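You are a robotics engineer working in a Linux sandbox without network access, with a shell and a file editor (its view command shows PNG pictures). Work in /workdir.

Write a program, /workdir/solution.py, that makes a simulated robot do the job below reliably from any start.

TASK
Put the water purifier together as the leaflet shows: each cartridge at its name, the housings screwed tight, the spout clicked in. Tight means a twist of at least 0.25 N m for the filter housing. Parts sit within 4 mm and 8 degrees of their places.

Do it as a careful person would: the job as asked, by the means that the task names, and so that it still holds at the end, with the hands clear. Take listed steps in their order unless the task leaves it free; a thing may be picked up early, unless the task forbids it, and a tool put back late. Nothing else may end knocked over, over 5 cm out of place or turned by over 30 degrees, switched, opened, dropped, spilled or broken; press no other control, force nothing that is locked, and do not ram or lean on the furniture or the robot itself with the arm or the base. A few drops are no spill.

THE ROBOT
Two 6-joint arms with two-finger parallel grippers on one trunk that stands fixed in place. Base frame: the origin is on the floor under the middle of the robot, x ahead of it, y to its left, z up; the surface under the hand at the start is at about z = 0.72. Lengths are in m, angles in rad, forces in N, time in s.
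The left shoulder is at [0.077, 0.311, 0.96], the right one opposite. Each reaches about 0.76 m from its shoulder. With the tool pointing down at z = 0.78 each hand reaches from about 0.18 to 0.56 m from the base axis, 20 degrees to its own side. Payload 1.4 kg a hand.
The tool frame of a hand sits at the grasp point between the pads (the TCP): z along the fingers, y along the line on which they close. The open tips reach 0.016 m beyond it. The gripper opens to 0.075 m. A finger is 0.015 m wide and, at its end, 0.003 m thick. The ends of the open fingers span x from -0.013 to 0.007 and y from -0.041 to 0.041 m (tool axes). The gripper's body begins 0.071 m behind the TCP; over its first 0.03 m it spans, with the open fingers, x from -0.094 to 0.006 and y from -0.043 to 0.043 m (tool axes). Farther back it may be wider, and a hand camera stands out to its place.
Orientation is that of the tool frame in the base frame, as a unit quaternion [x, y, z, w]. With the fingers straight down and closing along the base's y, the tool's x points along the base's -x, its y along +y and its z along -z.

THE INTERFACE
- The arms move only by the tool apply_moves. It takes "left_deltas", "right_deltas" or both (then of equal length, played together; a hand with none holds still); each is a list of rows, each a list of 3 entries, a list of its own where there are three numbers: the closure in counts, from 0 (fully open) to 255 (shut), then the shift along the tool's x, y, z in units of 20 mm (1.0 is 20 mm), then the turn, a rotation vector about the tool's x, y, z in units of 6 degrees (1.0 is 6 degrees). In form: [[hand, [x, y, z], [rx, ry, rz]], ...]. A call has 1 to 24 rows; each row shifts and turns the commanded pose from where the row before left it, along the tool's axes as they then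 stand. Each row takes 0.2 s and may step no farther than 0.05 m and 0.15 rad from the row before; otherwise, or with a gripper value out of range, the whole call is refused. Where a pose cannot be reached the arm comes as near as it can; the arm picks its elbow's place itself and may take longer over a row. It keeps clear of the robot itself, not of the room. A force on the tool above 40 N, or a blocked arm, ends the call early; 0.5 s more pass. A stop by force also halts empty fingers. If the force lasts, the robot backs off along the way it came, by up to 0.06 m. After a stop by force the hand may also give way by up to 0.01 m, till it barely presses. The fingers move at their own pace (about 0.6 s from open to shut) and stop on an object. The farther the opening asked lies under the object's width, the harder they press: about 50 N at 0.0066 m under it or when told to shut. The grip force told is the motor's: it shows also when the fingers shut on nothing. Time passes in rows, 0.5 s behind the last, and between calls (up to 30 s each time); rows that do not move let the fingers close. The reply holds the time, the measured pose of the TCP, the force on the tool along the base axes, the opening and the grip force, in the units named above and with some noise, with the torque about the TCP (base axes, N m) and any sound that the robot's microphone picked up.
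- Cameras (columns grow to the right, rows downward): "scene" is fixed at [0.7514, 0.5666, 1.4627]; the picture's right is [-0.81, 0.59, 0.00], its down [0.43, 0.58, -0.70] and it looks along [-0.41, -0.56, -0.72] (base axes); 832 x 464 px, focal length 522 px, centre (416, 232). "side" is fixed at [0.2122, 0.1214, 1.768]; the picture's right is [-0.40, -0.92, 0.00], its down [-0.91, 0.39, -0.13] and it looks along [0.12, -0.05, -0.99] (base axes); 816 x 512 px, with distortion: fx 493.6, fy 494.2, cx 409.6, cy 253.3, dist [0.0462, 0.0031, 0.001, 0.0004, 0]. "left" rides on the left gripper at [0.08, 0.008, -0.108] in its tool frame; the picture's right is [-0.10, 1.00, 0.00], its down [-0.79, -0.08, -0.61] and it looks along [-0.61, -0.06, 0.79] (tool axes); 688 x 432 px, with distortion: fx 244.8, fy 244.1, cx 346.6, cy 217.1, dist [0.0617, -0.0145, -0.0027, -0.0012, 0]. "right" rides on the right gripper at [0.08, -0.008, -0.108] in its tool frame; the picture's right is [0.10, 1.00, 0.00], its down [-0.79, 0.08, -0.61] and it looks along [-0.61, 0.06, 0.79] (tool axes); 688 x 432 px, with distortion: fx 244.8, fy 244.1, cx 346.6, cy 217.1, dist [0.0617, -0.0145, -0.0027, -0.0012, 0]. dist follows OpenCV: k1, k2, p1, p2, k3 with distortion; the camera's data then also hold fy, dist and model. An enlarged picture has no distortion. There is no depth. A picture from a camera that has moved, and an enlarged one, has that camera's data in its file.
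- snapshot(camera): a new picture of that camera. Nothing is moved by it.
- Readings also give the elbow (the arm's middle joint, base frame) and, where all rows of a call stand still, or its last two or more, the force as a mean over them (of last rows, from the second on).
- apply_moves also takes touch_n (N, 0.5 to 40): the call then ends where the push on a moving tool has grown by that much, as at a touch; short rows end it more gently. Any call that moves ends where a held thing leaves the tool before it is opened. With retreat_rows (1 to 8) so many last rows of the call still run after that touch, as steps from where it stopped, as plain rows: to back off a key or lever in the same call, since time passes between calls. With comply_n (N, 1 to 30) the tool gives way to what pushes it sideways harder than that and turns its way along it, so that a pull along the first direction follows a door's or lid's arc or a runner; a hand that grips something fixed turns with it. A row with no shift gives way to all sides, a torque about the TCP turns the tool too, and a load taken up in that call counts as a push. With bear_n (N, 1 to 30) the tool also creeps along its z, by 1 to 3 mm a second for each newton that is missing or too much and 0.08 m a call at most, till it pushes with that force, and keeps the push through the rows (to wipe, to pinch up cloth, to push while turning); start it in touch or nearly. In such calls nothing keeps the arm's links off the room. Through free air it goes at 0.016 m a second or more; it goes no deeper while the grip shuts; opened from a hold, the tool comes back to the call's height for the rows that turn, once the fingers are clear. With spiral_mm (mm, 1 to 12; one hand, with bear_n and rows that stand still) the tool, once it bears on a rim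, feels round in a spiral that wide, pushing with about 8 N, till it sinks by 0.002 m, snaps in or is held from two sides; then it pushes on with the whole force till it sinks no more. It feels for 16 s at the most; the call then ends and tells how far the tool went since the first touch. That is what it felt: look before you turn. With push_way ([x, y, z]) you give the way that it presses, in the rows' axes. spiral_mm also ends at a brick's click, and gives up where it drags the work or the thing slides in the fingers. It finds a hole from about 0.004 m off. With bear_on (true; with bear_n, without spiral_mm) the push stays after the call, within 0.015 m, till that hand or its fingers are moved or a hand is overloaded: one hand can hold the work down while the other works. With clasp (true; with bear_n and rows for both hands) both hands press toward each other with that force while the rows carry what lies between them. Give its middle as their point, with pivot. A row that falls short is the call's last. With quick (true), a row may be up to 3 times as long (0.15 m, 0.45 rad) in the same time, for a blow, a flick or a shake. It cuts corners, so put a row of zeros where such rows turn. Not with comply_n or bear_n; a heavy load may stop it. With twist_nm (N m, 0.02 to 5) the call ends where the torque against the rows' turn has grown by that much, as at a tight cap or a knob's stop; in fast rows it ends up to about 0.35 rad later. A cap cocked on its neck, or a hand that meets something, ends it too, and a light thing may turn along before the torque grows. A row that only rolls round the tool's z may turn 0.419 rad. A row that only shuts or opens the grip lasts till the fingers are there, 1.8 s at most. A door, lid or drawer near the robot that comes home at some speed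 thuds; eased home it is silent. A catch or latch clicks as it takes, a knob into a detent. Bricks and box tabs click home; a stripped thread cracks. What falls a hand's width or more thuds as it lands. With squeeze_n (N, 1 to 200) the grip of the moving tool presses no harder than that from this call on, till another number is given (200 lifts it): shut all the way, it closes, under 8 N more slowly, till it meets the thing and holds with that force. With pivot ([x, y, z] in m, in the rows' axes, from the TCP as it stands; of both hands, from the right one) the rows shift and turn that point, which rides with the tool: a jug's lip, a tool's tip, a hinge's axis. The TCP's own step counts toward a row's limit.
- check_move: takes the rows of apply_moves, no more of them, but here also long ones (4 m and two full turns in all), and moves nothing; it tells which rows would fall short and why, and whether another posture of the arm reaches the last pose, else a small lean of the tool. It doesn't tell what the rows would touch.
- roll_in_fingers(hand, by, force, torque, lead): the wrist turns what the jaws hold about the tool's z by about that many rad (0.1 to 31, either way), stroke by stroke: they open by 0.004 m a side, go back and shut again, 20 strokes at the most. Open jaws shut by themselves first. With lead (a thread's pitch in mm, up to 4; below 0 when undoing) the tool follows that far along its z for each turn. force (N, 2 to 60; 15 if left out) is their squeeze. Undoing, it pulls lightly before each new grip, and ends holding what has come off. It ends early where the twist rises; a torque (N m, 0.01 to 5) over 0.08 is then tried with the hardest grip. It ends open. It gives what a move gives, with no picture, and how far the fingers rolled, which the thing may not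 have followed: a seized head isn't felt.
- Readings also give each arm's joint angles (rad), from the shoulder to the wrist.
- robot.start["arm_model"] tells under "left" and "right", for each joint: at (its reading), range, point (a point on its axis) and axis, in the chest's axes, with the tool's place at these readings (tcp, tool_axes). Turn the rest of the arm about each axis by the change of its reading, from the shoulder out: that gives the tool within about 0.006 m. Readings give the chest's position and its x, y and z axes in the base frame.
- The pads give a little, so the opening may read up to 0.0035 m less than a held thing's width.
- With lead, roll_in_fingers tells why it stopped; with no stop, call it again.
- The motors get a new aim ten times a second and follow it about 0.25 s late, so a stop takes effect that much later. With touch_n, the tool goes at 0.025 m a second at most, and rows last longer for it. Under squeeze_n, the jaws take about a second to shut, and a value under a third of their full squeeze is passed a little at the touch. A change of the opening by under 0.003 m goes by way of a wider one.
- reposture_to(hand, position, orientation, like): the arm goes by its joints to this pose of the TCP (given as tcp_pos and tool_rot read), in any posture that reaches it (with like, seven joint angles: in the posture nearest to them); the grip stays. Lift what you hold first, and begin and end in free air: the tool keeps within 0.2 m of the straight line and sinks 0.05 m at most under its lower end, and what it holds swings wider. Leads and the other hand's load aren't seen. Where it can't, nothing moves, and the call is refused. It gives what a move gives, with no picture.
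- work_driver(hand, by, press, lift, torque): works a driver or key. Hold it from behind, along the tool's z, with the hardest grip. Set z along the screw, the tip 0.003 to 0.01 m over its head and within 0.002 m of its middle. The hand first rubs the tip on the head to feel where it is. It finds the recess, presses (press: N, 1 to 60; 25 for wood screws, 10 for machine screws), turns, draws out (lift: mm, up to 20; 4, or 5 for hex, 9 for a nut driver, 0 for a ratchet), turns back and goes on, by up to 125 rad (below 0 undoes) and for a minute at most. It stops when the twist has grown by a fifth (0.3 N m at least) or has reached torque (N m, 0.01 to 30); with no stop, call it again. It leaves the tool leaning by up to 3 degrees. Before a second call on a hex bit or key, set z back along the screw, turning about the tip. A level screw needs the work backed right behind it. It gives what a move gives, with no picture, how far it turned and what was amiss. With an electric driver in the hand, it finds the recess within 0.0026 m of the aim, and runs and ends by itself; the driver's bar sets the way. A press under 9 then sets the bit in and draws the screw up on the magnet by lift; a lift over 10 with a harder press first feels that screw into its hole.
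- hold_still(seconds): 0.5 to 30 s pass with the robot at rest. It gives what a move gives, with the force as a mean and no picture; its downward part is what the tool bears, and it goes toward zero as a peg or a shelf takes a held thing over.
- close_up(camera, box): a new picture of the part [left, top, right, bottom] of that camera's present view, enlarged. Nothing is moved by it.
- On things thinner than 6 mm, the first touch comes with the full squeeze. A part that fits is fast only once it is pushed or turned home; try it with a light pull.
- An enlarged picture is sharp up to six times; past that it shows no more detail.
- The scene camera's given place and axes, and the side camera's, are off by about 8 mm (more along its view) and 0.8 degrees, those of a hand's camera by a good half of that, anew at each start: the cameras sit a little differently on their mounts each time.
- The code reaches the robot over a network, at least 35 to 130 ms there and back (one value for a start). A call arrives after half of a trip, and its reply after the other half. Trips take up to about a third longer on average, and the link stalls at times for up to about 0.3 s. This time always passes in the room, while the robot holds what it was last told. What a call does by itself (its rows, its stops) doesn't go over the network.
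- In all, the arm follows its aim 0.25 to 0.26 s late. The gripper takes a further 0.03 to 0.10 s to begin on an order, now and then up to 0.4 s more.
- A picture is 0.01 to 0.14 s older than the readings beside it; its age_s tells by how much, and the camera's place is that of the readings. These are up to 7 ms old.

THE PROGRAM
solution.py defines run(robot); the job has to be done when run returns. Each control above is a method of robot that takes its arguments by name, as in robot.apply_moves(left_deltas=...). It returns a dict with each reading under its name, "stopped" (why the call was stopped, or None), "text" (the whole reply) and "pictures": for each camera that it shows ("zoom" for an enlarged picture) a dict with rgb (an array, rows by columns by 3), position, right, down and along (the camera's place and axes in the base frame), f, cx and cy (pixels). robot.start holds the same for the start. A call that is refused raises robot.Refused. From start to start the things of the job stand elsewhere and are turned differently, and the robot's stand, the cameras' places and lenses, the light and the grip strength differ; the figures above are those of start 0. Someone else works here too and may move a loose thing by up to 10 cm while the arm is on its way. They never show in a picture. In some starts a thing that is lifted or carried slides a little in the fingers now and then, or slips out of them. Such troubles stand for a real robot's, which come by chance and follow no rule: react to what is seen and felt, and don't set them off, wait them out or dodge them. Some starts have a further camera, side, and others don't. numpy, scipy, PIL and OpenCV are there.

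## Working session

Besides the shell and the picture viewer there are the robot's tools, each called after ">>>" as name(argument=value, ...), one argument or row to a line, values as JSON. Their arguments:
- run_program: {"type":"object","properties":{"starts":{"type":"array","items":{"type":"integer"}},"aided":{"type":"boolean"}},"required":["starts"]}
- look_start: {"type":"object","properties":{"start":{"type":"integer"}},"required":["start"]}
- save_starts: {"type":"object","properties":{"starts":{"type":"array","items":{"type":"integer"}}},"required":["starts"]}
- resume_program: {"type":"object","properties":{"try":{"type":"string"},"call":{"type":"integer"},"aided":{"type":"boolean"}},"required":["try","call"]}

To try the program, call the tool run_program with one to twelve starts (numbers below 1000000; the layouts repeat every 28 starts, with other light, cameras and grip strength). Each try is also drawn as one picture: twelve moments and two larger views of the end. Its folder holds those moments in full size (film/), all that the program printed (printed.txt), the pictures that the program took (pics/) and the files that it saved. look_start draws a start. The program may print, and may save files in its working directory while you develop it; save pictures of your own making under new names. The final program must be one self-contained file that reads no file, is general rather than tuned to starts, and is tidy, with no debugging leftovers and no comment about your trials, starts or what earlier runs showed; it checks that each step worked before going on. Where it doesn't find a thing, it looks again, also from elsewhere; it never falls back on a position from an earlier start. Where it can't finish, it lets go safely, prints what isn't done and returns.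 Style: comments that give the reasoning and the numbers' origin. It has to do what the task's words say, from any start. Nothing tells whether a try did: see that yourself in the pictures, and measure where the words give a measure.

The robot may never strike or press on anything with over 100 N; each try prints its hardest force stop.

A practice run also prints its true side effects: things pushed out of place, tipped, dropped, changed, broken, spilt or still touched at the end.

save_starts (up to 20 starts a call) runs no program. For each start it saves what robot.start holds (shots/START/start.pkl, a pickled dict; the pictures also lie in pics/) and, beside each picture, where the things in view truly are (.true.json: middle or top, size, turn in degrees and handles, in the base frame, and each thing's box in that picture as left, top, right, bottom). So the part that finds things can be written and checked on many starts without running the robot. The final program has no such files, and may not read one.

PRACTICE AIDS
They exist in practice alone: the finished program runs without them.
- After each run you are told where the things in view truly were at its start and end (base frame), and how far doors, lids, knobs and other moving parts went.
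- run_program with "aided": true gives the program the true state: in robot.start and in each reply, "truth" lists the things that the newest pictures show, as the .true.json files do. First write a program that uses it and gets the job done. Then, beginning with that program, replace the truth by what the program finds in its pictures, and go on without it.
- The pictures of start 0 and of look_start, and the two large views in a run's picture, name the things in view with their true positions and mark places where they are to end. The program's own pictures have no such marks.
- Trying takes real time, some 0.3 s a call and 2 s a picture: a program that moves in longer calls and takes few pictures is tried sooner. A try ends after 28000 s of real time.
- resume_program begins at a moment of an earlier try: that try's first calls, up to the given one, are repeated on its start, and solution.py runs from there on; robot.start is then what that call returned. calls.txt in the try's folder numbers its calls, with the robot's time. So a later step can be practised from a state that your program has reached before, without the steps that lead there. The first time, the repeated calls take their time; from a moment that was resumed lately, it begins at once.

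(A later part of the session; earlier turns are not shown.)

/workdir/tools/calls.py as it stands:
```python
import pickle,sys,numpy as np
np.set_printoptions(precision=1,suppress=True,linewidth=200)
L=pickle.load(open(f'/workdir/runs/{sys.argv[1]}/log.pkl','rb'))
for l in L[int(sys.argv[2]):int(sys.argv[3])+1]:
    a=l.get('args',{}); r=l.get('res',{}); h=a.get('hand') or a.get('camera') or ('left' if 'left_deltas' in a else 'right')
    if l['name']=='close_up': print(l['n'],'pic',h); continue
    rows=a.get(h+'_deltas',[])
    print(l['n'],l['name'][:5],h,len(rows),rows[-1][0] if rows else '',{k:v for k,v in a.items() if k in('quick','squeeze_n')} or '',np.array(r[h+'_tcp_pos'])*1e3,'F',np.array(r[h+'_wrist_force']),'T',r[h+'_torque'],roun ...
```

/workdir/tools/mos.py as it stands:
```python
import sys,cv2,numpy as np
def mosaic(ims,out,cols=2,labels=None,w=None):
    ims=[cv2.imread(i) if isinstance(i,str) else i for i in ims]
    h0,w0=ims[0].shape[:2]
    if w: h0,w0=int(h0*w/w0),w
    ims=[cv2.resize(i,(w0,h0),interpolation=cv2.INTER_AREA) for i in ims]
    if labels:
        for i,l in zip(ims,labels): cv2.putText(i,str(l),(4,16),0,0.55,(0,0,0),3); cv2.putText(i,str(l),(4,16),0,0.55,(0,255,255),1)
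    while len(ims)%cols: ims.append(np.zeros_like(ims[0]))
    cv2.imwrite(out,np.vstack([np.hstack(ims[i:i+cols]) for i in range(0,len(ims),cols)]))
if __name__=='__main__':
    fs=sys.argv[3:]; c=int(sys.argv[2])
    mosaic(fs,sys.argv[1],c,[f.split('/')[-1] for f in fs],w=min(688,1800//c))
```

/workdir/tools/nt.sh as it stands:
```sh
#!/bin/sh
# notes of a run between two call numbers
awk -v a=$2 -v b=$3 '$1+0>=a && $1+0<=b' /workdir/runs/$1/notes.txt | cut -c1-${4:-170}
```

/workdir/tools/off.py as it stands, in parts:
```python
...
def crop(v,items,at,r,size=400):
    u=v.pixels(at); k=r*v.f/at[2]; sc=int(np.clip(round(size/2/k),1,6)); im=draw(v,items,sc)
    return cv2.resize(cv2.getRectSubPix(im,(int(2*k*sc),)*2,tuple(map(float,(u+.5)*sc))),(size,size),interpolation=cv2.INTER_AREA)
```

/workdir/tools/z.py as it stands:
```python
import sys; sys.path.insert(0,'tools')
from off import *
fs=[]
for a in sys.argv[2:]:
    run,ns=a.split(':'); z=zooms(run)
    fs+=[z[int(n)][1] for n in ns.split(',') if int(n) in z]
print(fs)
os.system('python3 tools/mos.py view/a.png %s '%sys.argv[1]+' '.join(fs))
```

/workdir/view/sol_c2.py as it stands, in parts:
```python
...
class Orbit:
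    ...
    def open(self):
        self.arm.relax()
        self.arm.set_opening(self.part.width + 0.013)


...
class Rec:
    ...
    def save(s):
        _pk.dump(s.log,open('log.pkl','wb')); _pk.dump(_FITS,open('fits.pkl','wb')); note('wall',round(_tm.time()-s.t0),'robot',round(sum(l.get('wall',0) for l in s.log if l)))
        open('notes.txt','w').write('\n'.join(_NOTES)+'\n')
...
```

```bash
cd /workdir; cat src/70_parts.py; grep -n -i -A22 "class Spout" src/20_shapes.py | head -90
```

```text
# ---------------------------------------------------------------- the parts and how they are held

# Heights of the fitted parts' feet over the table, from fits to pictures. A housing comes to rest
# on the start of its thread and goes down 7 mm in three turns.
RING_SEAT, CARTRIDGE_SEAT, PLUG_SEAT, SPOUT_SEAT = 0.03, 0.031, 0.1195, 0.032
THREAD_START, HOUSING_SEAT = 0.042, 0.035
TIP_CORNERS = np.array([[0.006, 0, -0.003], [0.006, 0, 0.0155], [-0.0023, 0, 0.0156], [-0.0122, 0, 0.0069]])
SPINS = pose(about_z(np.radians(np.arange(0, 360, 10))))


class Grip:
    """Holds are poses of the tool in the part's frame: a height on its axis that lies at the point
    pad between the fingers, and a lean about the line on which they close.

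    A lean of 10 to 25 degrees lets the camera see the foot of the part best. Leaning the other
    way, or so far that the place under the foot leaves the picture, a hold cannot fit the part.
    """

    def __init__(self, width, squeeze, stand_off, places, leans, spins=(0,), by_tips=False):
        self.squeeze, self.stand_off, self.pad = squeeze, stand_off, places[0][1]
        holds, leaning, costs = [], [], []
        for (height, pad, cost), lean, spin in itertools.product(places, np.radians(leans), np.radians(spins)):
            rot = hand_axes(spin, lean)
            lowest = ((TIP_CORNERS - pad) @ rot[2]).min() if by_tips else 0
            hold = pose(rot, Z * (height - lowest) - rot @ pad)
            # The gripper's body begins 0.071 m behind the TCP.
            if by_tips or carry(inverse(hold), circle(width / 2, 0, 1)[0])[:, 2].min() > -0.062:
                holds.append(hold)
                leaning.append(lean)
                costs.append(cost)
        self.holds, self.leans, self.costs = np.array(holds), np.array(leaning), np.array(costs)
        self.widths = np.full(len(holds), width)
        # The camera sits at x = 0.08, z = -0.108 in the tool frame and sees slopes x / z of up to 0.04.
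        under = carry(inverse(self.holds), circle(max(width / 2, 0.02), -0.02, 1)[0])
        slopes = ((under[..., 0] - 0.08) / (under[..., 2] + 0.108)).max(1)
        costs = 2 * np.maximum(0.15 - self.leans, 0) + 2.5 * np.maximum(self.leans - 0.42, 0) + 8 * np.maximum(slopes + 0.03, 0)
        self.fitting_costs = np.where((self.leans >= 0) & (self.leans < 1.1) & (slopes < 0.04), costs, np.inf)

    def extend(self, other):
        """Add the holds of another grip, which only serve to turn the part over or to pass it on."""
        other.fitting_costs[:] = np.inf
        for name in ("holds", "leans", "costs", "widths", "fitting_costs"):
            setattr(self, name, np.concatenate([getattr(self, name), getattr(other, name)]))


LEANS = [-135, -120, -105, -90, -75, -60, -45, -30, -15, 0, 10, 20, 30, 40, 50, 60, 75, 90, 105, 120, 135]
# Points between the pads, in the middle of their width, from deep in the hand to near the tips.
DEEP, MIDDLE, SHALLOW, TIP = np.array([[-0.004, 0, -0.001], [-0.003, 0, 0.004], [0, 0, 0.009], [0.001, 0, 0.012]])
RING_GRIP = Grip(0.055, 45, 0.03, [(-0.001, TIP, 0), (0.0015, TIP, 0.5)], [0, 10, 20, 30, 40], by_tips=True)
PLUG_GRIP = Grip(0.015, 20, 0.035, [(0.0185, SHALLOW, 0)], LEANS[3:-1], by_tips=True)
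# A plug whose knob is on the table can be taken only across its flange.
PLUG_GRIP.extend(Grip(0.028, 20, 0.035, [(0.0126, SHALLOW, 0.2)], np.outer([-1, 1], range(70, 180, 10)).ravel()))
CARTRIDGE_GRIP = Grip(0.0346, 25, 0.055, [(0.07, MIDDLE, 0), (0.05, MIDDLE, 0.1), (0.05, SHALLOW, 0.4)], LEANS[1:-1])
HOUSING_GRIP = Grip(0.0512, 45, 0.065, [(0.108, DEEP, 0), (0.075, DEEP, 0.15), (0.066, SHALLOW, 0.4)], LEANS)
SPOUT_GRIP = Grip(0.008, 50, 0.075, [(0.152, DEEP, 0)], [0, 10, 20, 25, 30, 34], [-90, 90])
# Its socket is so small that it just shows at the last two leans, which reach 25 and 45 mm farther.
SPOUT_GRIP.fitting_costs[-4:] = 2.5, 2.5, 6, 6
# From the arch's side, the spout's own tail hides its foot unless the hand leans by 20 degrees or better more.
SPOUT_GRIP.fitting_costs += np.select([SPOUT_GRIP.holds[:, 1, 0] > 0, SPOUT_GRIP.leans > 0.4, SPOUT_GRIP.leans > 0.3], [0, 0.2, 0.8], np.inf)
# Held from the side by the middle of the shank, it leaves room for the other hand.
SPOUT_GRIP.extend(Grip(0.008, 50, 0.075, [(0.09, DEEP, 0)], [-76, -72], range(0, 360, 10)))


class Part:
    """A part lies about (mark), has been fitted (seat, a pose on the base), or is in a hand (holder,
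    hold): it came from origin, the pads took it in the pose grasp, and it was last seen at in_hand.

    tilts are those of its axis (degrees) at which it can rest, floors the heights it may rest on.
    """

    def __init__(self, name, shape, grip=None, colour=None, tilts=(0,), floors=(TABLE + 0.004,)):
        self.name, self.shape, self.grip, self.colour, self.tilts, self.floors = name, shape, grip, colour, tilts, floors
        self.mark = self.holder = self.in_hand = self.grasp = self.origin = self.seat = None
        self.hold, self.turns, self.trim, self.tight = 0, 0.0, 0.0, False

    @property
    def width(self):
        return self.grip.widths[self.hold]

    @property
    def can_be_fitted(self):
        """Whether its hold lets the camera see its foot."""
        return np.isfinite(self.grip.fitting_costs[self.hold])

    def carried_balls(self):
        """In the tool frame. A housing is heavy and smooth, so it gets room to slide down in the fingers."""
        balls = self.shape.balls()
        return moved_balls(self.in_hand, np.vstack([balls, balls[0] - [0, 0, 0.03, 0]]) if self.shape is HOUSING else balls)

    def stances(self, yaws, tilts=None):
        """Its poses at rest around the origin, with this many headings of a tilted axis."""
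        return [self.shape.stance(math.radians(tilt), yaw, floor) for tilt in tilts or self.tilts for floor in self.floors
                for yaw in np.arange(yaws if tilt % 180 else 1) * 2 * math.pi / yaws]

    def rivals(self, at):
        """The poses that colour alone cannot tell from this one."""
        middle = carry(at, self.shape.middle)
        if isinstance(self.shape, Spout):
            return list(about_axis(at[:3, 3], at, np.radians(np.arange(0, 360, 15))))
        if self.shape is PLUG:
            return [shifted(stance, middle * [1, 1, 0]) for stance in self.stances(12)]
        if self.shape is RING and middle[2] > TABLE + 0.024:
            # On a neck it may be wedged (by up to 8 degrees) or hang from the rim (16).
            return [upright(*middle[:2], TABLE + BASE.top)] + [
                shifted(RING.stance(tilt, yaw, TABLE + BASE.top), middle * [1, 1, 0])
                for tilt in np.radians([8, 16]) for yaw in np.arange(8) * math.pi / 4]
        if abs(at[2, 2]) > 0.5:
            return [at]
        if abs(at[2, 2]) > 0.15 and self.shape is HOUSING:
            flipped = at @ pose(about_x(math.pi), 2 * HOUSING.middle)
            return [*about_axis(middle, at, [0, -0.13, 0.13]), *about_axis(middle, flipped, [0, -0.13, 0.13])]
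        turns = np.add.outer([0, math.pi] if self.shape is HOUSING else [0], [-0.13, 0, 0.13]).ravel()
        return list(about_axis(middle, at, turns))


def ease(q, gap):
    """Cost of a posture from its room to the joint limits and to other things (m), a bent wrist, and
    an arm that is stretched out or across the chest, where it is hard to move by a millimetre."""
    room = leeway(q)
    costs = (0.03 / np.maximum(room - 0.04, 1e-3) + 0.004 / (np.abs(gap) + 0.002)
             + 0.25 * (q[..., 4] - math.pi / 2) ** 2 + 0.03 * q[..., 5] ** 2
             + 10 * np.maximum(1.1 - q[..., 2], 0) ** 3 + 3 * np.maximum(q[..., 0] - 0.9, 0) ** 2)
    return np.where((room > 0.07) & (gap > 0), costs, np.inf)
159:class Spout(Lathe):
160-    """Stem and sleeve on the z axis, and a tube that arches over towards -y. Only its edges
161-    between the heights low and high are fitted."""
162-
163-    tube, arch, shank, tail, plain = 0.004, 0.028, 0.169, 0.015, 0.75
164-
165-    def __init__(self, low=-1.0, high=1.0):
166-        super().__init__([(0.005, 0, 0.0155), (0.00875, 0.0155, 0.048)], [0.0005, 0.0015], ANY_STEP)
167-        self.height, self.middle, self.reach = self.shank + self.arch + self.tube, Z * 0.12, 0.12
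168-        self.low, self.high = low, high
169-
170-    def blocks(self, at):
171-        return super().blocks(at) + [
172-            block(at, 0, 0, 0, self.shank, self.tube),
173-            block(at @ pose(at=-Y * self.arch), 0, self.arch, self.shank - self.tail, self.height, self.tube)]
174-
175-    def balls(self):
176-        points = np.vstack([np.outer(np.arange(0.005, 0.05, 0.012), Z), next(self.centre_line(0.012))])
177-        return np.column_stack([points, [self.radius] * len(points)])
178-
179-    def probes(self):
180-        shank = np.outer(np.arange(0.03, self.shank, 0.012), Z)
181-        return shank, np.vstack([circle(0.016, z, 1)[0][::2] for z in shank[::2, 2]])
```

```bash
cd /workdir; grep SOUND runs/042_start156/notes.txt | tail; sh tools/nt.sh 042_start156 738 765 200; python3 tools/calls.py 042_start156 738 760 | cut -c1-170; python3 tools/z.py 3 042_start156:715,722,725,741
```

```text
709 SOUND (heard: snap)
711 SOUND (heard: pop)
733 SOUND (heard: snap)
734 SOUND (heard: pop)
738 FIRST SEAT [11.2  9.8  inf 10.3  inf 12.   inf 13.9  inf]
738 PLAN spout 9.65 right 34 True [ 0.541 -0.034  0.752] -20 1 0
738 travel right 1 2 1 [ 0.529 -0.077  0.964]
741 observe base (1 31)
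741   surprise 3.1 shift [-0.9  2.3 -2.2]
748 settle [0.943 0.607 0.762] -> [ 0.9 -0.9  2.4] [-0.145  0.121  0.045] 5
749 gripped spout 0.0005 42.5
751 PLAN spout 10.3 right 34 True [ 0.541 -0.034  0.752] -20 1 0
751 travel right 1 1 1 [ 0.529 -0.077  0.964]
754 observe base (0.91 21)
754   surprise 2.9 shift [-0.1  2.2 -1. ]
761 settle [3.4 2.  4.5] -> [-0.1 -0.1  2.7] [-0.358  0.901 -0.159] 5
762 gripped spout 0.0001 42
764 PLAN spout 10.95 right 34 True [ 0.541 -0.034  0.752] -20 1 0
764 travel right 1 1 1 [ 0.529 -0.077  0.964]
738 apply right 2 211 {'squeeze_n': 200} [548.2 -27.  951.2] F [-1.  -0.3 -0.9] T [0.01, -0.02, 0.0] 12.7  
739 apply right 12 173  [533.4 -69.5 967. ] F [8.7 3.3 2.1] T [-0.1, -0.01, 0.02] 24.1  
740 repos right 0   [533.2 -68.9 965.7] F [-0.9  0.4 -0.5] T [0.01, 0.02, 0.03] 24.1  
741 pic right
742 apply right 12 173  [544.4 -34.9 917.2] F [-0.4 -0.6  0.9] T [0.02, 0.1, 0.08] 24.1  
743 apply right 6 173  [546.4 -28.6 907.4] F [-0.8 -1.5  1.6] T [0.01, 0.03, 0.04] 24.1  
744 apply right 2 173 {'quick': True} [546.8 -29.6 908.5] F [4.9 0.9 1. ] T [-0.03, 0.06, 0.0] 24.1  
745 apply right 2 173 {'quick': True} [546.5 -30.6 911.7] F [2.  0.6 0.6] T [-0.02, 0.06, 0.0] 24.1  
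746 apply right 2 173 {'quick': True} [546.8 -29.4 909.2] F [ 0.8 -0.5 -0.1] T [0.01, 0.04, -0.01] 24.1  
747 apply right 2 173 {'quick': True} [546.7 -30.9 909.2] F [4.5 1.7 1.2] T [-0.03, 0.05, 0.01] 24.1  
748 apply right 2 173 {'quick': True} [546.4 -30.  909. ] F [3.5 1.9 1.2] T [-0.02, 0.05, 0.0] 24.1  
749 apply right 2 255 {'squeeze_n': 50} [546.5 -30.2 909.1] F [3.8 1.9 0.7] T [-0.03, 0.05, 0.0] 0.5  
750 apply right 2 187 {'squeeze_n': 200} [546.3 -29.9 909.1] F [4.8 1.5 0.9] T [-0.01, 0.05, -0.03] 19.7  
751 apply right 10 187  [535.8 -71.  975.3] F [ 0.4  0.2 -2.7] T [-0.01, -0.1, -0.06] 19.7  
752 apply right 5 173  [534.4 -67.6 972.7] F [7.6 2.  2.1] T [-0.07, 0.02, 0.02] 24.1  
753 repos right 0   [534.7 -68.4 971.6] F [ 0.2  0.2 -0.3] T [0.0, 0.02, 0.03] 24.1  
754 pic right
755 apply right 12 173  [540.  -36.2 909.3] F [-4.7 -2.7  0. ] T [0.02, 0.03, 0.09] 24.1  
756 apply right 5 173  [548.5 -26.4 910.1] F [-7.6 -3.7 -1.4] T [0.02, 0.06, 0.07] 24.1  
757 apply right 2 173 {'quick': True} [546.7 -28.7 905.7] F [-3.6 -1.8 -1.8] T [0.02, 0.02, -0.02] 24.1  
758 apply right 2 173 {'quick': True} [545.9 -29.  907. ] F [-5.3 -2.8 -1.9] T [0.0, -0.01, 0.01] 24.1  
759 apply right 2 173 {'quick': True} [547.8 -28.9 909.6] F [-3.1 -0.7 -1.7] T [0.05, -0.03, 0.01] 24.1  
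760 apply right 2 173 {'quick': True} [547.1 -27.9 912.3] F [-3.9 -2.  -1.6] T [0.03, 0.03, -0.01] 24.1  
['/workdir/runs/042_start156/pics/774_zoom.png', '/workdir/runs/042_start156/pics/781_zoom.png', '/workdir/runs/042_start156/pics/784_zoom.png', '/workdir/runs/042_start156/pics/801_zoom.png']
```

View /workdir/view/a.png

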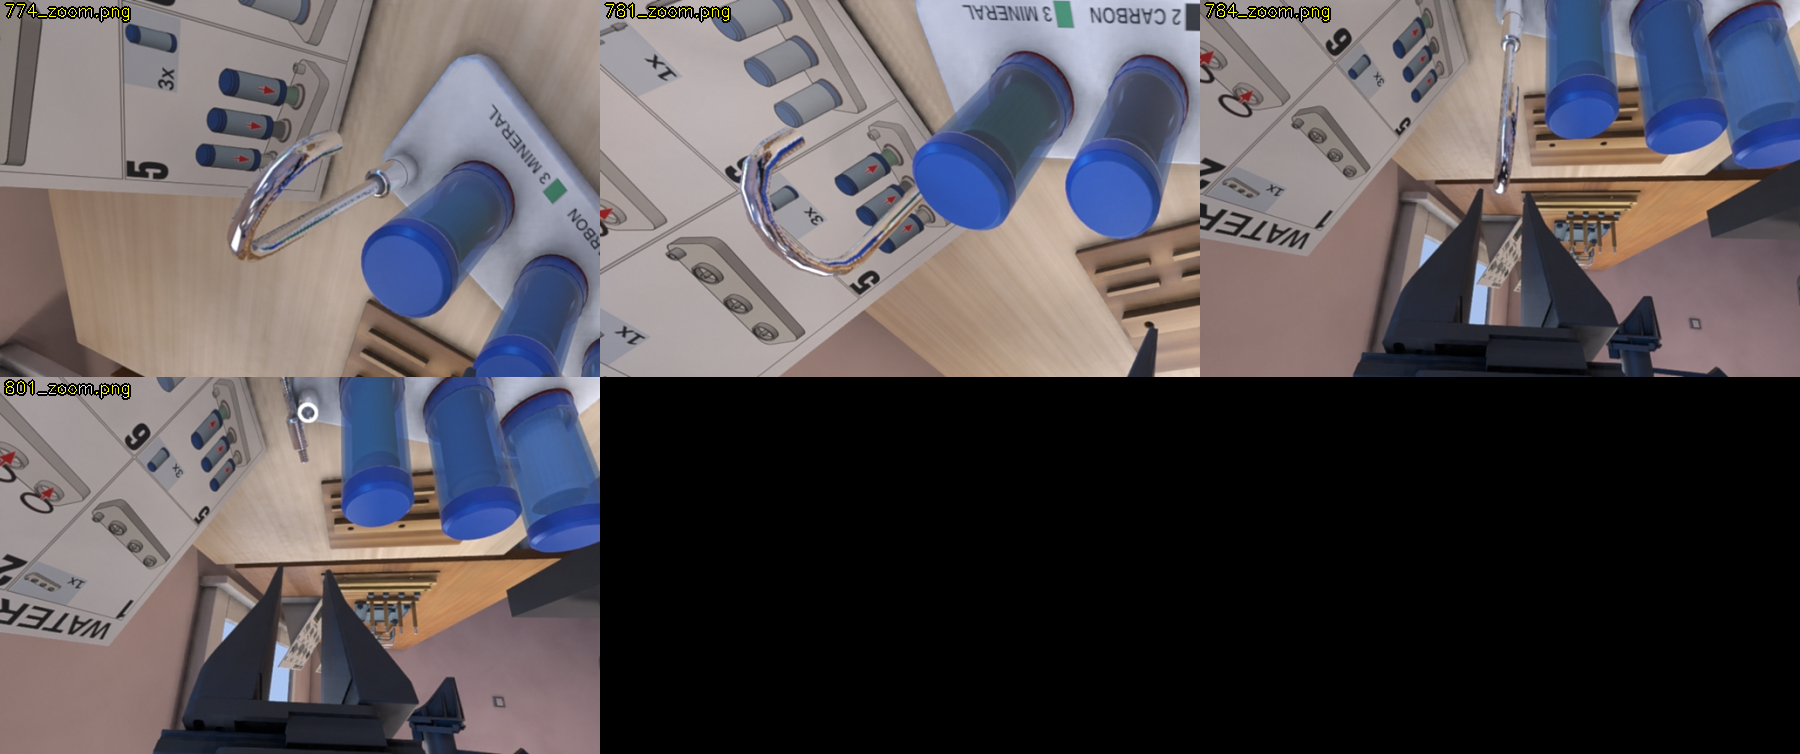

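View /workdir/runs/042_start156/film.png

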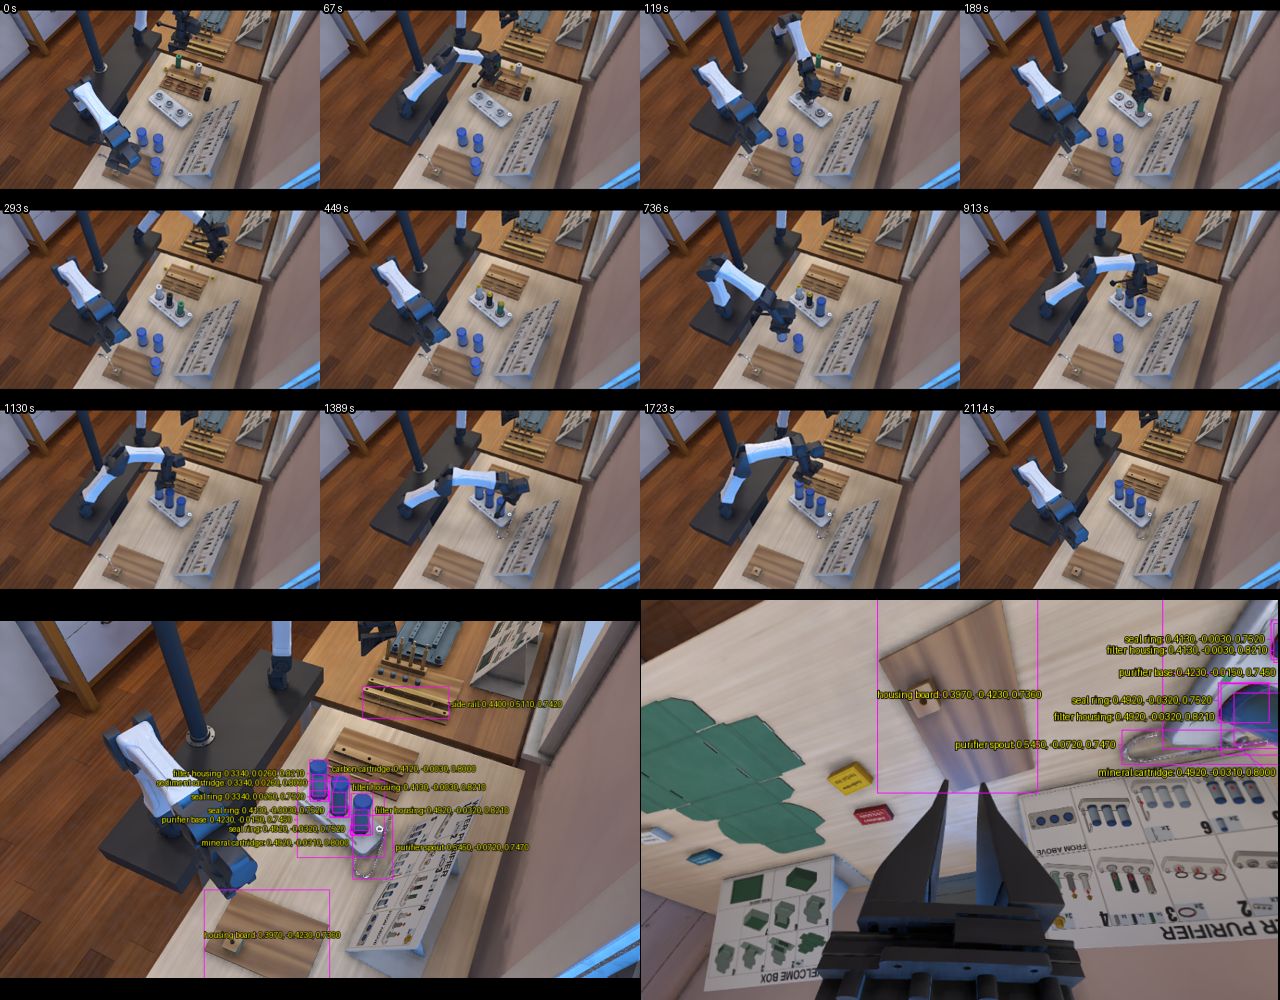

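```bash
cd /workdir; grep -n -E "TROUBLE|PLAN|SOUND|=====|STOPPED|set down" runs/042_start152/notes.txt | cut -c1-200 | head -60; cat src/86_plan.py
```

```text
1:0 ===== find the parts 0
177:25 ===== fit the seal ring at neck 1 56.8
178:25 PLAN seal ring 0.5826 right 20 True [ 0.531 -0.025  0.766] 0 1 0
238:95 ===== fit the seal ring at neck 2 133.9
239:95 PLAN seal ring 0.7749 right 30 True [ 0.518 -0.108  0.766] 0 1 0
274:125 ===== fit the seal ring at neck 3 169.7
275:125 PLAN seal ring 1.25 right 40 True [ 0.505 -0.191  0.766] 0 1 0
305:157 ===== fit the sediment cartridge at neck 1 208.2
306:157 PLAN sediment cartridge 3.049 left 60 False [ 0.404 -0.068  0.72 ] 99 1 0
315:177 set down sediment cartridge [-0.4 -1.2 -1.3] [-3.3  2.3  3.6]
316:180 PLAN sediment cartridge 0.489 right 30 True [ 0.531 -0.025  0.751] 0 1 0
327:195 TROUBLE the sediment cartridge has slipped in the fingers
329:195 ===== fit the sediment cartridge at neck 1 277.2
330:196 PLAN sediment cartridge 1.309 right 30 False [ 0.404 -0.068  0.72 ] 99 1 0
333:201 set down sediment cartridge [-0.1 -0.9 -1.6] [-0.2 -0.7  5.4]
334:204 PLAN sediment cartridge 0.5725 right 30 True [ 0.532 -0.025  0.751] 0 1 0
344:217 TROUBLE the sediment cartridge has slipped in the fingers
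346:217 ===== fit the sediment cartridge at neck 1 313.7
347:218 PLAN sediment cartridge 1.309 right 30 False [ 0.404 -0.068  0.72 ] 99 1 0
350:223 set down sediment cartridge [ 0.   0.8 -1.2] [-0.6  0.1  3.4]
607:275 PLAN sediment cartridge 0.5866 right 30 True [ 0.531 -0.025  0.751] 0 1 0
642:311 ===== fit the carbon cartridge at neck 2 469.5
643:311 PLAN carbon cartridge 1.167 left 40 True [ 0.518 -0.108  0.751] 0 1 0
673:349 ===== fit the mineral cartridge at neck 3 521.8
674:349 PLAN mineral cartridge 1.735 left 10 False [ 0.328 -0.072  0.72 ] 99 1 0
682:366 set down mineral cartridge [-2.5  0.2 -0.6] [ 1.  -0.6  6.3]
683:369 PLAN mineral cartridge 0.2728 right 20 True [ 0.505 -0.191  0.751] 0 1 0
723:405 ===== fit the end plug at neck 1 609.6
724:405 PLAN end plug 0.611 right 30 True [ 0.531 -0.025  0.84 ] 0 1 0
770:440 ===== fit the end plug at neck 2 654.5
771:440 PLAN end plug 1.692 left 50 True [ 0.518 -0.108  0.84 ] 0 1 0
850:519 ===== fit the end plug at neck 3 754.3
851:519 PLAN end plug 1.975 left 20 False [0.364 0.04  0.72 ] 99 1 0
867:536 set down end plug [-1.  0. -1.] [-0.1  0.6  5.3]
868:539 PLAN end plug 0.3356 right 20 True [ 0.505 -0.191  0.84 ] 0 1 0
925:588 ===== fit the housing at neck 1 849.8
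932:590 PLAN housing 1.595 right 30 True [ 0.531 -0.025  0.76 ] 0 1 0
965:636 ===== tighten the housing at neck 1 923.1
1035:740 ===== fit the housing at neck 2 1136
1042:742 PLAN housing 2.565 right 60 False [0.42  0.024 0.72 ] 99 1 0
1054:756 set down housing [3.  2.5 3.3] [-1.6 -1.1  4.7]
1055:759 PLAN housing 0.8337 right 30 True [ 0.518 -0.108  0.76 ] 0 1 0
1083:788 ===== tighten the housing at neck 2 1222
1150:874 ===== fit the housing at neck 3 1416
1163:878 PLAN housing 4.94 right 135 False [ 0.272 -0.242  0.747] 9 -0.01222 0
1175:894 set down housing [0.7 3.5 0.9] [-0.6 -4.2 11.2]
1176:897 PLAN housing 1.97 right 60 False [0.42  0.024 0.72 ] 99 1 0
1188:909 set down housing [3.  2.5 1.6] [-0.4  1.6  3.7]
1189:912 PLAN housing 0.3616 right 20 True [ 0.504 -0.191  0.76 ] 0 1 0
1227:941 ===== tighten the housing at neck 3 1544
1283:1009 ===== click the spout in, arch to the front 1720
1285:1009 PLAN spout 1.02 right 25 True [ 0.519 -0.246  0.752] 0 1 0
1330:1057 SOUND (heard: snap)


# ---------------------------------------------------------------- planning

# One carry: the part is taken with the tool at take (in the part's frame), counts from then on as
# turned, is held by its grip's hold of that number, and goes to the pose place with the tool at put.
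Carry = collections.namedtuple("Carry", "cost part arm take turned hold place put to_goal")
END_OVER_END = pose(about_x(math.pi), Z * 0.1)
LIFT, SET_DOWN_COST = 0.04, 1.2


class Planner(Survey):
    """Chooses arm and hold, and a place to set a part down where one hold cannot do it all."""

    # How far (m) the fingers may brush what is next to a part.
    brush = 0.0

    def around(self, arm, part, at):
        """The obstacles of a hand that holds the part at this pose. What the part stands in or on
        is no wider than the part, so it is not in the fingers' way."""
        return [(frame, sizes) for frame, sizes in self.obstacles(arm, part, parked=True)
                if sizes[0] or length((frame - at)[:2, 3]) > 0.008]

    def strain(self, arm, part, at, tools, shifts=(0,), spare=0.008):
        """For a stack of tool poses at a part, the cost of going through these shifts of them with
        the fingers this much wider than the part."""
        width = part.grip.widths[0] if stands(at) else part.grip.widths.max()
        on_tool, blocks = hand_balls(width + spare), self.around(arm, part, at)
        costs = np.zeros(len(tools))
        for by in shifts:
            alive = np.flatnonzero(np.isfinite(costs))
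            if len(alive):
                q = self.chart.joints(arm.side, shifted(tools, by)[alive])
                # Postures near one in which an attempt has failed cost more, so that the next one differs.
                shun = sum(np.exp(-((q - old) ** 2).sum(1) / 0.15) for other, old in self.shunned if other is arm)
                costs[alive] = np.maximum(costs[alive], shun + ease(q, self.clearance(arm, q, on_tool, blocks) + self.brush))
        # Beyond the sides of the work place lie other people's things, so the wrist had better stay high there.
        _, y, z = carry(tools, [-0.044, 0, -0.13]).T
        return costs + 2 * ((abs(y) > 0.52) & (z < TABLE + 0.14))

    def blindness(self, part, at, tools):
        """The cost of having a fitted part or the trunk between the camera and the foot of this one."""
        blocks = [one for other, where in self.known(part) if other.seat is not None and length((where - at)[:2, 3]) > 0.02
                  for one in other.shape.blocks(where)]
        foot, cameras = at[:3, 3] + Z * 0.015, carry(tools, [0.08, 0, -0.108])
        lines = foot + np.linspace(0.1, 0.8, 8)[:, None] * (cameras - foot)[..., None, :]
        return 1.5 * np.clip(1 - gaps(lines, np.zeros(8), blocks + TRUNK[:1]).min(-1) / 0.01, 0, 2)

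    def approaches(self, arm, part, at, tools):
        """The open hand comes and goes along its fingers or upright: the cost and the shift of the better way."""
        ways = np.array([-tools[:, :3, 2], np.tile(Z, (len(tools), 1))]) * part.grip.stand_off
        costs = np.array([self.strain(arm, part, at, tools, (way, way / 2)) for way in ways])
        if part is self.spout:
            # Level fingers would meet its arch.
            costs[1, tools[:, 2, 2] > -0.7] = np.inf
        return costs.min(0), ways[(costs[1] < costs[0] - 0.1).astype(int), np.arange(len(tools))]

    def table(self, part, at, spins, shifts, spare=0.008):
        """For each arm, hold and spin of the part about its axis: the cost of holding it there and
        after these shifts, and the cost of getting there. Also the tool poses."""
        tools = at @ spins @ part.grip.holds[:, None]
        holding, coming = np.full((2, 2, *tools.shape[:2]), np.inf)
        for k, arm in enumerate(self.arms):
            alive = (leeway(backward(arm.side, tools)) > 0) & (tools[..., 2, 2] < 0.1) & (abs(tools[..., 2, 1]) < 0.7)
            holding[k, alive] = self.strain(arm, part, at, tools[alive], shifts, spare)
            alive = np.isfinite(holding[k])
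            coming[k, alive] = self.approaches(arm, part, at, tools[alive])[0]
        return holding, coming, tools

    def options(self, part, at, rise=LIFT, fitting=False):
        """For each arm and hold, the cost and the tool pose of the best way to have the part at this
        pose and to take it straight up by rise."""
        *costs, tools = self.table(part, at, SPINS[:1] if part is self.spout else SPINS, (0, Z * rise, Z * rise / 2))
        # Fingers that close on a slant roll a lying part away.
        costs = np.maximum(*costs) + 3 * tools[..., 2, 1] ** 2
        if fitting:
            costs += part.grip.fitting_costs[:, None] + self.blindness(part, at, tools)
        return costs.min(2) + part.grip.costs, tools[np.arange(len(tools)), costs.argmin(2)]

    def spots(self, room, count):
        """Places on the table that are flat and free within this radius, spread over the work space."""
        grid = Grid(0.004)
        free = self.bare.copy()
        for x, y, radius in self.vacated:
            free = np.maximum(free, radius - np.hypot(grid.x - x, grid.y - y))
        flat = (free > room) & (grid.x > 0.22) & (grid.x < 0.6) & (abs(grid.y) < 0.45)
        if not flat.any():
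            return []
        points = np.column_stack([grid.x[flat], grid.y[flat], np.full(flat.sum(), TABLE + 0.01)])
        blocks = self.fixtures + TRUNK + [one for part, at in self.known() if not part.holder
                                          for one in part.shape.blocks(at)]
        gap = gaps(points, np.zeros(len(points)), blocks, 0.1) - room
        merit = np.minimum(free[flat] - room, 0.02) + 0.3 * gap - 0.06 * np.hypot(points[:, 0] - 0.33, points[:, 1])
        merit[gap < 0.005] = -np.inf
        chosen = []
        while len(chosen) < count and merit.max() > -np.inf:
            chosen.append(points[merit.argmax()] * [1, 1, 0])
            merit[np.hypot(*(points - chosen[-1])[:, :2].T) < 0.06] = -np.inf
        return chosen

    def rests(self, part, lying):
        """Poses in which the part could be set down, each with its options."""
        if lying and len(part.tilts) == 1:
            return []
        if part is self.spout:
            # It stands nowhere but in its socket, where it can wait turned.
            poses = self.base.mark.pose @ upright(*BASE.socket, SPOUT_SEAT) @ SPINS[1:]
            return [(at, *self.options(part, at, fitting=True)) for at in poses]
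        if lying:
            poses = [shifted(part.shape.stance(math.radians(tilt), yaw, TABLE), spot)
                     for spot in self.spots(max(0.6 * part.shape.reach, 0.025), 4)
                     for tilt in part.tilts if tilt % 180 for yaw in np.arange(8) * math.pi / 4]
        else:
            poses = [upright(x, y, TABLE) for x, y, _ in self.spots(part.shape.radius + 0.008, 12)]
        return [(at, *self.options(part, at)) for at in poses]

    def starts(self, part):
        """The ways to take a part: its frame's turn, and for each arm and hold the cost and the tool's pose."""
        if part.holder:
            costs = np.full((2, len(part.grip.holds)), np.inf)
            costs[self.arms.index(part.holder), part.hold] = 0
            return [(np.eye(4), costs, np.array([part.grip.holds] * 2))]
        at, found = self.where(part), []
        for turned in (np.eye(4), END_OVER_END)[:1 + (part in self.cartridges)]:
            costs, tools = self.options(part, at @ turned)
            found.append((turned, costs, inverse(at) @ tools))
        return found

    def easiest(self, parts, goal, rise):
        kind = parts[0]
        starts = [(part, *start) for part in parts for start in self.starts(part) if np.isfinite(start[1]).any()]
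        # An end is a pose, for each arm and hold the cost from there on and the tool's pose, and whether it is the goal.
        final = [] if goal is None else [(goal, *self.options(kind, goal, rise, fitting=True), True)]
        best, rests, ends = None, [], final
        for lying, good in ((None, 2.4), (False, 7), (True, 0)):
            if lying is not None:
                rests += self.rests(kind, lying) if starts else []
                for _ in range(3):
                    onward = np.min([costs for _, costs, _, _ in ends], 0) if final else None
                    ends = final + [(at, costs + SET_DOWN_COST + ((costs + onward).min() if final else 0), tools, False)
                                    for at, costs, tools in rests]
            for (part, turned, taking, takes), (place, putting, puts, to_goal) in itertools.product(starts, ends):
                total = taking + putting
                arm, hold = np.unravel_index(total.argmin(), total.shape)
                if total[arm, hold] < (best.cost if best else np.inf):
                    best = Carry(total[arm, hold], part, self.arms[arm], takes[arm, hold], turned, hold,
                                 place, puts[arm, hold], to_goal)
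            if best and best.cost < good:
                break
        return best

    def plan(self, parts, goal=None, rise=LIFT):
        """The first carry of the easiest way to get one of these like parts to a pose, or else to any
        place of rest."""
        for self.brush in (0, 0.004, 0.008):
            best = self.easiest(parts, goal, rise)
            if best:
                note("PLAN", best.part.name, best.cost, best.arm.name, math.degrees(best.part.grip.leans[best.hold]),
                     best.to_goal, best.place[:3, 3], round(math.degrees(heading((inverse(self.base.mark.pose) @ best.place)[:3, 0]))), best.place[2, 2], self.brush)
                return best
        raise Trouble(f"no hand can take the {parts[0].name} to its place")
```

View /workdir/runs/042_start152/film.png

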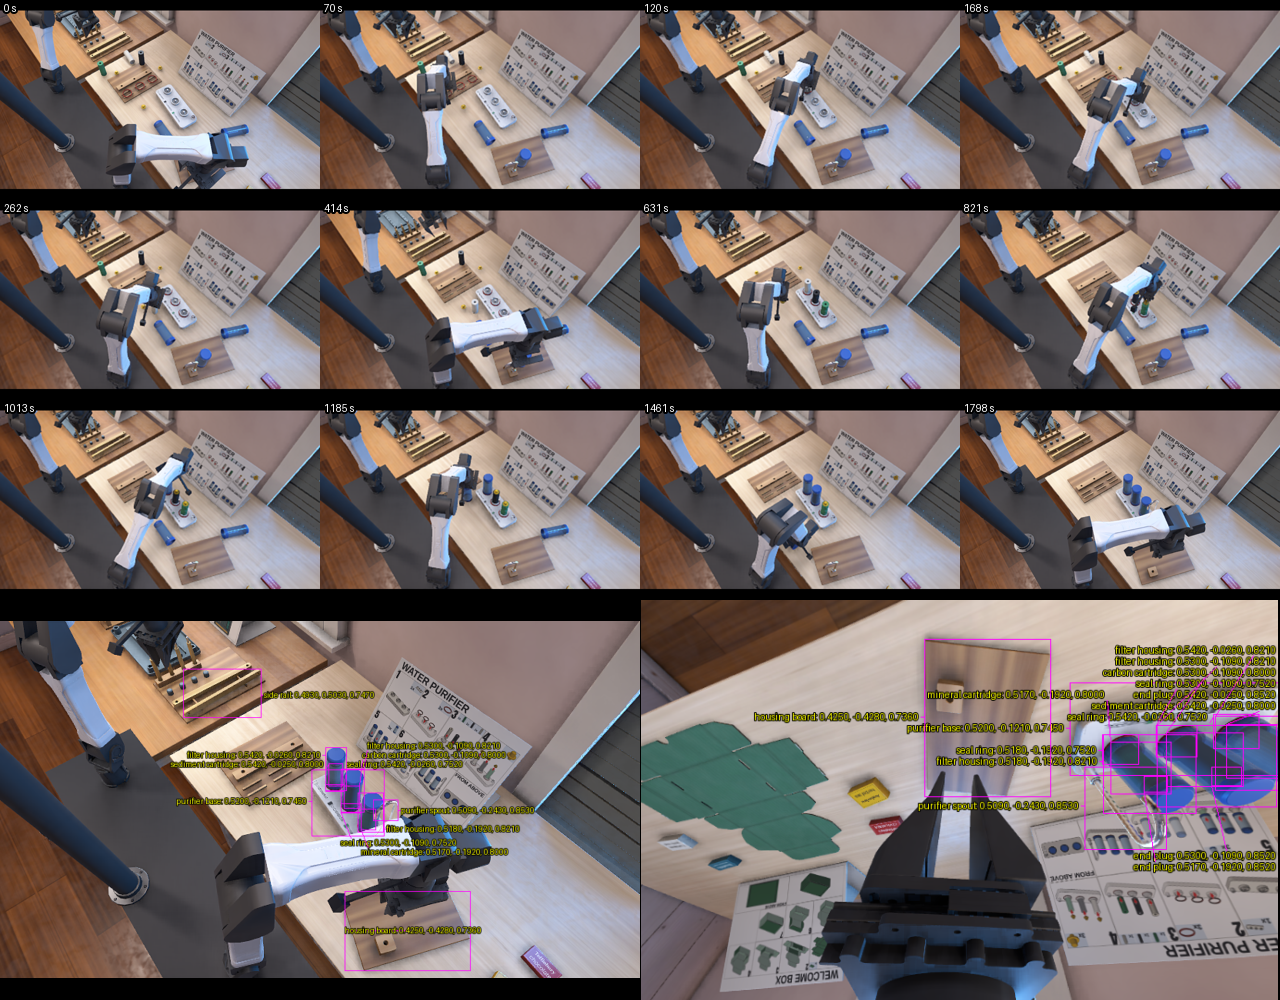

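```bash
cd /workdir; python3 tools/calls.py 042_start152 157 172 | cut -c1-170; sh tools/nt.sh 042_start152 157 200 200; cat src/60_room.py; ls runs/042_start152/film; python3 - <<'E'
from PIL import Image
import glob
fs=sorted(glob.glob('/workdir/runs/042_start152/film/*'))
ims=[Image.open(f) for f in fs]
print([i.size for i in ims])
W=Image.new('RGB',(1600,800))
for k,i in enumerate([0,3,4,5,6,7]):
    im=ims[i]; w,h=im.size
    W.paste(im.crop((int(w*.18),0,int(w*.52),int(h*.45))).resize((533,400),Image.LANCZOS),((k%3)*533,(k//3)*400))
W.save('/workdir/view/a.png')
E
```

```text
157 pic right
158 apply right 16 31  [ 320.  -422.7 1013.1] F [ 0.2  0.8 -2.3] T [-0.07, -0.04, -0.05] 66.0  
159 apply left 12 0  [523.9 400.5 869.4] F [-7.7 -5.1 -0.4] T [0.11, -0.08, -0.07] 75.0  
160 apply left 2 83 {'squeeze_n': 200} [524.5 399.9 870.9] F [-8.1 -4.5 -0.4] T [0.11, -0.02, -0.06] 51.0  
161 apply left 8 83  [520.7 399.3 780.6] F [-1.6 -0.7  2. ] T [0.02, 0.12, 0.0] 51.0  
162 repos left 0   [520.5 398.7 780.9] F [0.5 0.2 0.8] T [0.02, -0.02, -0.01] 51.0  
163 pic left
164 apply left 8 83  [524.9 377.  748.9] F [-0.3  0.5  1.6] T [0.04, 0.05, -0.05] 51.0  
165 apply left 5 83  [527.4 373.3 742.3] F [-9.1 -2.5  4.8] T [0.1, 0.06, -0.03] 51.0  
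166 apply left 2 83 {'quick': True} [528.2 374.7 743.5] F [-4.1 -2.5  0.3] T [0.01, -0.02, 0.02] 50.9  
167 apply left 2 83 {'quick': True} [529.  373.8 743.3] F [-2.9 -0.9  1.1] T [0.14, -0.03, 0.03] 50.9  
168 apply left 2 83 {'quick': True} [529.1 374.2 743.2] F [-4.3 -2.9  0.9] T [0.02, -0.03, 0.03] 50.9  
169 apply left 2 83 {'quick': True} [529.6 374.4 743.3] F [-0.1 -0.5  0.9] T [0.06, 0.01, 0.01] 50.9  
170 apply left 2 255 {'squeeze_n': 25} [529.4 374.  743.3] F [-0.3 -0.6 -0.2] T [0.0, 0.05, 0.04] 35.4  
171 apply left 10 255  [527.8 373.  778.6] F [ 0.1 -0.5 -2.8] T [0.01, -0.04, 0.01] 35.4  
172 apply left 24 255  [420.7 -49.7 834.3] F [ 0.9 -1.6 -1.2] T [0.04, 0.12, -0.02] 35.4  
157 observe base (0.89 567)
157   surprise 3 shift [ 1.3  0.4 -0.4]
157 observe seal ring (0.99 70)
157 observe seal ring (0.99 70)
157 observe seal ring (0.99 70)
157 observe seal ring (0.99 70)
157 examine seal ring ((0.9857 1 0 0) (0.9857 1 8 0) (0.9857 1 8 -45) (0.9857 1 8 180)) 1 [ 0.505 -0.191  0.752] [0. 0. 1.]
157 SITS seal ring [-0.025 -0.358  0.132] [-0.105  0.271] 98.87
157 SITS seal ring [-0.025 -0.358  0.132] [-0.105  0.271] 98.87
157 wall 285 robot 227
157 ===== fit the sediment cartridge at neck 1 208.2
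157 PLAN sediment cartridge 3.049 left 60 False [ 0.404 -0.068  0.72 ] 99 1 0
157 travel right 4 4 1 [ 0.3 -0.4  1. ]
158 travel left 1 1 4 [0.517 0.402 0.789]
163 observe sediment cartridge (0.91 207)
163   surprise 4.5 shift [-0.1 -0.7 -3.7]
169 settle [-3.2  1.1  0.8] -> [-1.   2.2  1.8] [-0.893  0.177  0.419] 4
170 gripped sediment cartridge 0.0354 22.2
171 travel left 2 3 2 [ 0.401 -0.064  0.831]
175 held sediment cartridge (0.87 151 1.7 [ 2.   0.9 -8.8 -0.7 -1.   2.7])
177 set down sediment cartridge [-0.4 -1.2 -1.3] [-3.3  2.3  3.6]
180 PLAN sediment cartridge 0.489 right 30 True [ 0.531 -0.025  0.751] 0 1 0
180 travel left 4 4 1 [0.3 0.4 1. ]
181 travel right 1 1 3 [ 0.375 -0.085  0.839]
186 observe sediment cartridge (0.88 273)
186   surprise 1.5 shift [ 4.2  0.5 -1.4]
189 settle [0.7 0.  1. ] -> [ 0.1 -0.2  1.3] [ 0.105 -0.126  0.013] 1
190 gripped sediment cartridge 0.0346 22
191 travel right 1 2 1 [ 0.527 -0.027  0.863]
194 observe base (0.81 97)
194   surprise 2.6 shift [-0.3  0.5 -1. ]
195 held sediment cartridge (0.94 220 10.8 [ -3.7 -10.6   5.6   8.    0.4  18.1])
195 TROUBLE the sediment cartridge has slipped in the fingers
195 wall 364 robot 302
195 ===== fit the sediment cartridge at neck 1 277.2
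196 PLAN sediment cartridge 1.309 right 30 False [ 0.404 -0.068  0.72 ] 99 1 0
196 travel right 1 2 2 [ 0.4   -0.07   0.853]
199 held sediment cartridge (0.92 218 0.6 [-0.6 -2.8  1.1 -0.1 -0.1  0.2])
# ---------------------------------------------------------------- keeping clear
# The arm and what it holds are balls (x, y, z, radius); the room is made of blocks.

# y is how far a finger's outer face lies from its pad.
FINGER_BALLS = np.array([[0.002, 0.003, 0.0115, 0.0042], [-0.002, 0.004, 0.004, 0.008], [-0.005, 0.007, -0.008, 0.011],
                         [-0.006, 0.014, -0.026, 0.012], [-0.025, 0.012, -0.026, 0.012], [-0.008, 0.028, -0.05, 0.016],
                         [-0.035, 0.028, -0.05, 0.016], [-0.066, 0.03, -0.064, 0.022]])
BODY_BALLS = np.array([[x, y * way, z, radius] for way in (-1, 1) for x, y, z, radius in (
    (-0.018, 0.022, -0.09, 0.026), (-0.07, 0.022, -0.09, 0.026), (-0.044, 0.032, -0.112, 0.034))]
    + [[-0.044, 0, -0.166, 0.038], [0.04, 0, -0.125, 0.022], [0.083, 0, -0.113, 0.024]])
WHOLE_HAND = np.array([[-0.02, 0, -0.03, 0.065], [-0.005, 0, -0.11, 0.1]])

# The robot's own platform, column and shoulders, with the margin at which check_move objects.
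TRUNK = [block(upright(0, 0, 0), 0.172, 0.42, 0.5, 0.88), block(upright(0, 0, 0), 0.095, 0.14, 0.5, 1.6)] + [
    block(upright(0.06, 0.3 * side, 0), 0, 0, 0.5, 1.025, 0.065) for side in SIDE.values()]


def hand_balls(opening):
    fingers = FINGER_BALLS.copy()
    fingers[:, 1] += opening / 2 - fingers[:, 3]
    return np.vstack([np.stack([fingers, fingers * [1, -1, 1, 1]], 1).reshape(-1, 4), BODY_BALLS])


def moved_balls(frame, balls):
    return np.column_stack([carry(frame, balls[:, :3]), balls[:, 3]])


def arm_balls(side, q, on_tool, chart=None):
    """Centres and radii of the balls on the tool, then of the forearm and the wrist's yaw motor, for a
    stack of joint readings: where the chart has them, or else where the motors say."""
    tool, origins, axes = forward(side, q + chart.errors[side][OFFSETS] if chart else q)
    elbow, cuff, wrist = origins[..., 2:3, :], origins[..., 3:4, :], origins[..., 4:5, :]
    links = np.concatenate([cuff + np.linspace(0, 0.8, 5)[:, None] * (elbow - cuff),
                            wrist + 0.063 * side * axes[..., 4:5, :]], -2)
    if chart:
        tool, links = chart.tool(side, q), carry(chart.mount(side), links)
    return np.concatenate([carry(tool, on_tool[:, :3]), links], -2), np.append(on_tool[:, 3], [0.04] * 6)


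def gaps(centres, radii, blocks, most=0.05):
    """Distance of each ball from the nearest block, up to most."""
    points = centres.reshape(-1, 3)
    least = np.full(len(points), most + np.max(radii))
    low, high = points.min(0) - least[0], points.max(0) + least[0]
    for frame, (half_x, half_y, bottom, top, radius) in blocks:
        middle = carry(frame, Z * (bottom + top) / 2)
        extent = np.abs(frame[:3, :3]) @ [half_x + radius, half_y + radius, (top - bottom) / 2]
        if (middle + extent > low).all() and (middle - extent < high).all():
            x, y, z = np.abs((points - middle) @ frame[:3, :3]).T
            out = np.hypot(np.maximum(x - half_x, 0), np.maximum(y - half_y, 0)) - radius
            over = z - (top - bottom) / 2
            apart = np.where((out > 0) & (over > 0), np.hypot(out, over), np.maximum(out, over))
            least = np.minimum(least, apart)
    return np.minimum(least.reshape(centres.shape[:-1]) - radii, most)


def find_way(clearance, start, goal, margin=0.022):
    """Joint vectors that lead from start to goal with the margin kept, except close to both ends.

    Searches a random road map, and checks a road only when it lies on the shortest way.
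    """
    levers = np.array([0.4, 0.4, 0.35, 0.25, 0.2, 0.08])
    ends = np.array([start, goal])
    at_ends = clearance(ends) - 0.003

    def clear(q):
        away = np.linalg.norm((q[:, None] - ends) * levers, axis=2)
        return clearance(q) > np.minimum(margin, (at_ends + 0.15 * away).min(1))

    def passable(a, b):
        return clear(np.linspace(a, b, 3 + int(length((b - a) * levers) / 0.015))).all()

    if passable(start, goal):
        return [goal]
    dice = np.random.default_rng(0)
    for count, scatter in ((120, 0.2), (300, 0.4)):
        share = np.clip(dice.uniform(-0.4, 1.4, (count, 1)), 0, 1)
        # Leaning the shoulder back raises the hand, which is where the room is.
        nodes = start + share * (goal - start) + dice.normal(0, scatter, (count, 6)) - [0, 0.2, 0, 0, 0, 0]
        nodes = np.clip(nodes, LOW + 0.08, HIGH - 0.08)
        nodes = np.vstack([ends, nodes[clear(nodes)]])
        apart = np.linalg.norm((nodes[:, None] - nodes) * levers, axis=2)
        queue, reached = [(apart[0, k] + apart[k, 1], apart[0, k], k, [0]) for k in range(2, len(nodes))], {0}
        heapq.heapify(queue)
        for _ in range(8 * count):
            if not queue:
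                break
            _, gone, node, before = heapq.heappop(queue)
            if node in reached or not passable(nodes[before[-1]], nodes[node]):
                continue
            if passable(nodes[node], goal):
                return list(nodes[before[1:] + [node, 1]])
            reached.add(node)
            for k in np.argsort(apart[node] + apart[1] + 9 * np.isin(np.arange(len(nodes)), [1, *reached]))[:25]:
                # Each further corner counts as 5 cm of way.
                further = gone + apart[node, k] + 0.05
                heapq.heappush(queue, (further + apart[k, 1], further, k, before + [node]))
    raise Trouble("no clear way for the arm")


00_0s.png
01_70s.png
02_120s.png
03_168s.png
04_262s.png
05_414s.png
06_631s.png
07_821s.png
08_1013s.png
09_1185s.png
10_1461s.png
11_1798s.png
[(640, 400), (640, 400), (640, 400), (640, 400), (640, 400), (640, 400), (640, 400), (640, 400), (640, 400), (640, 400), (640, 400), (640, 400)]
```

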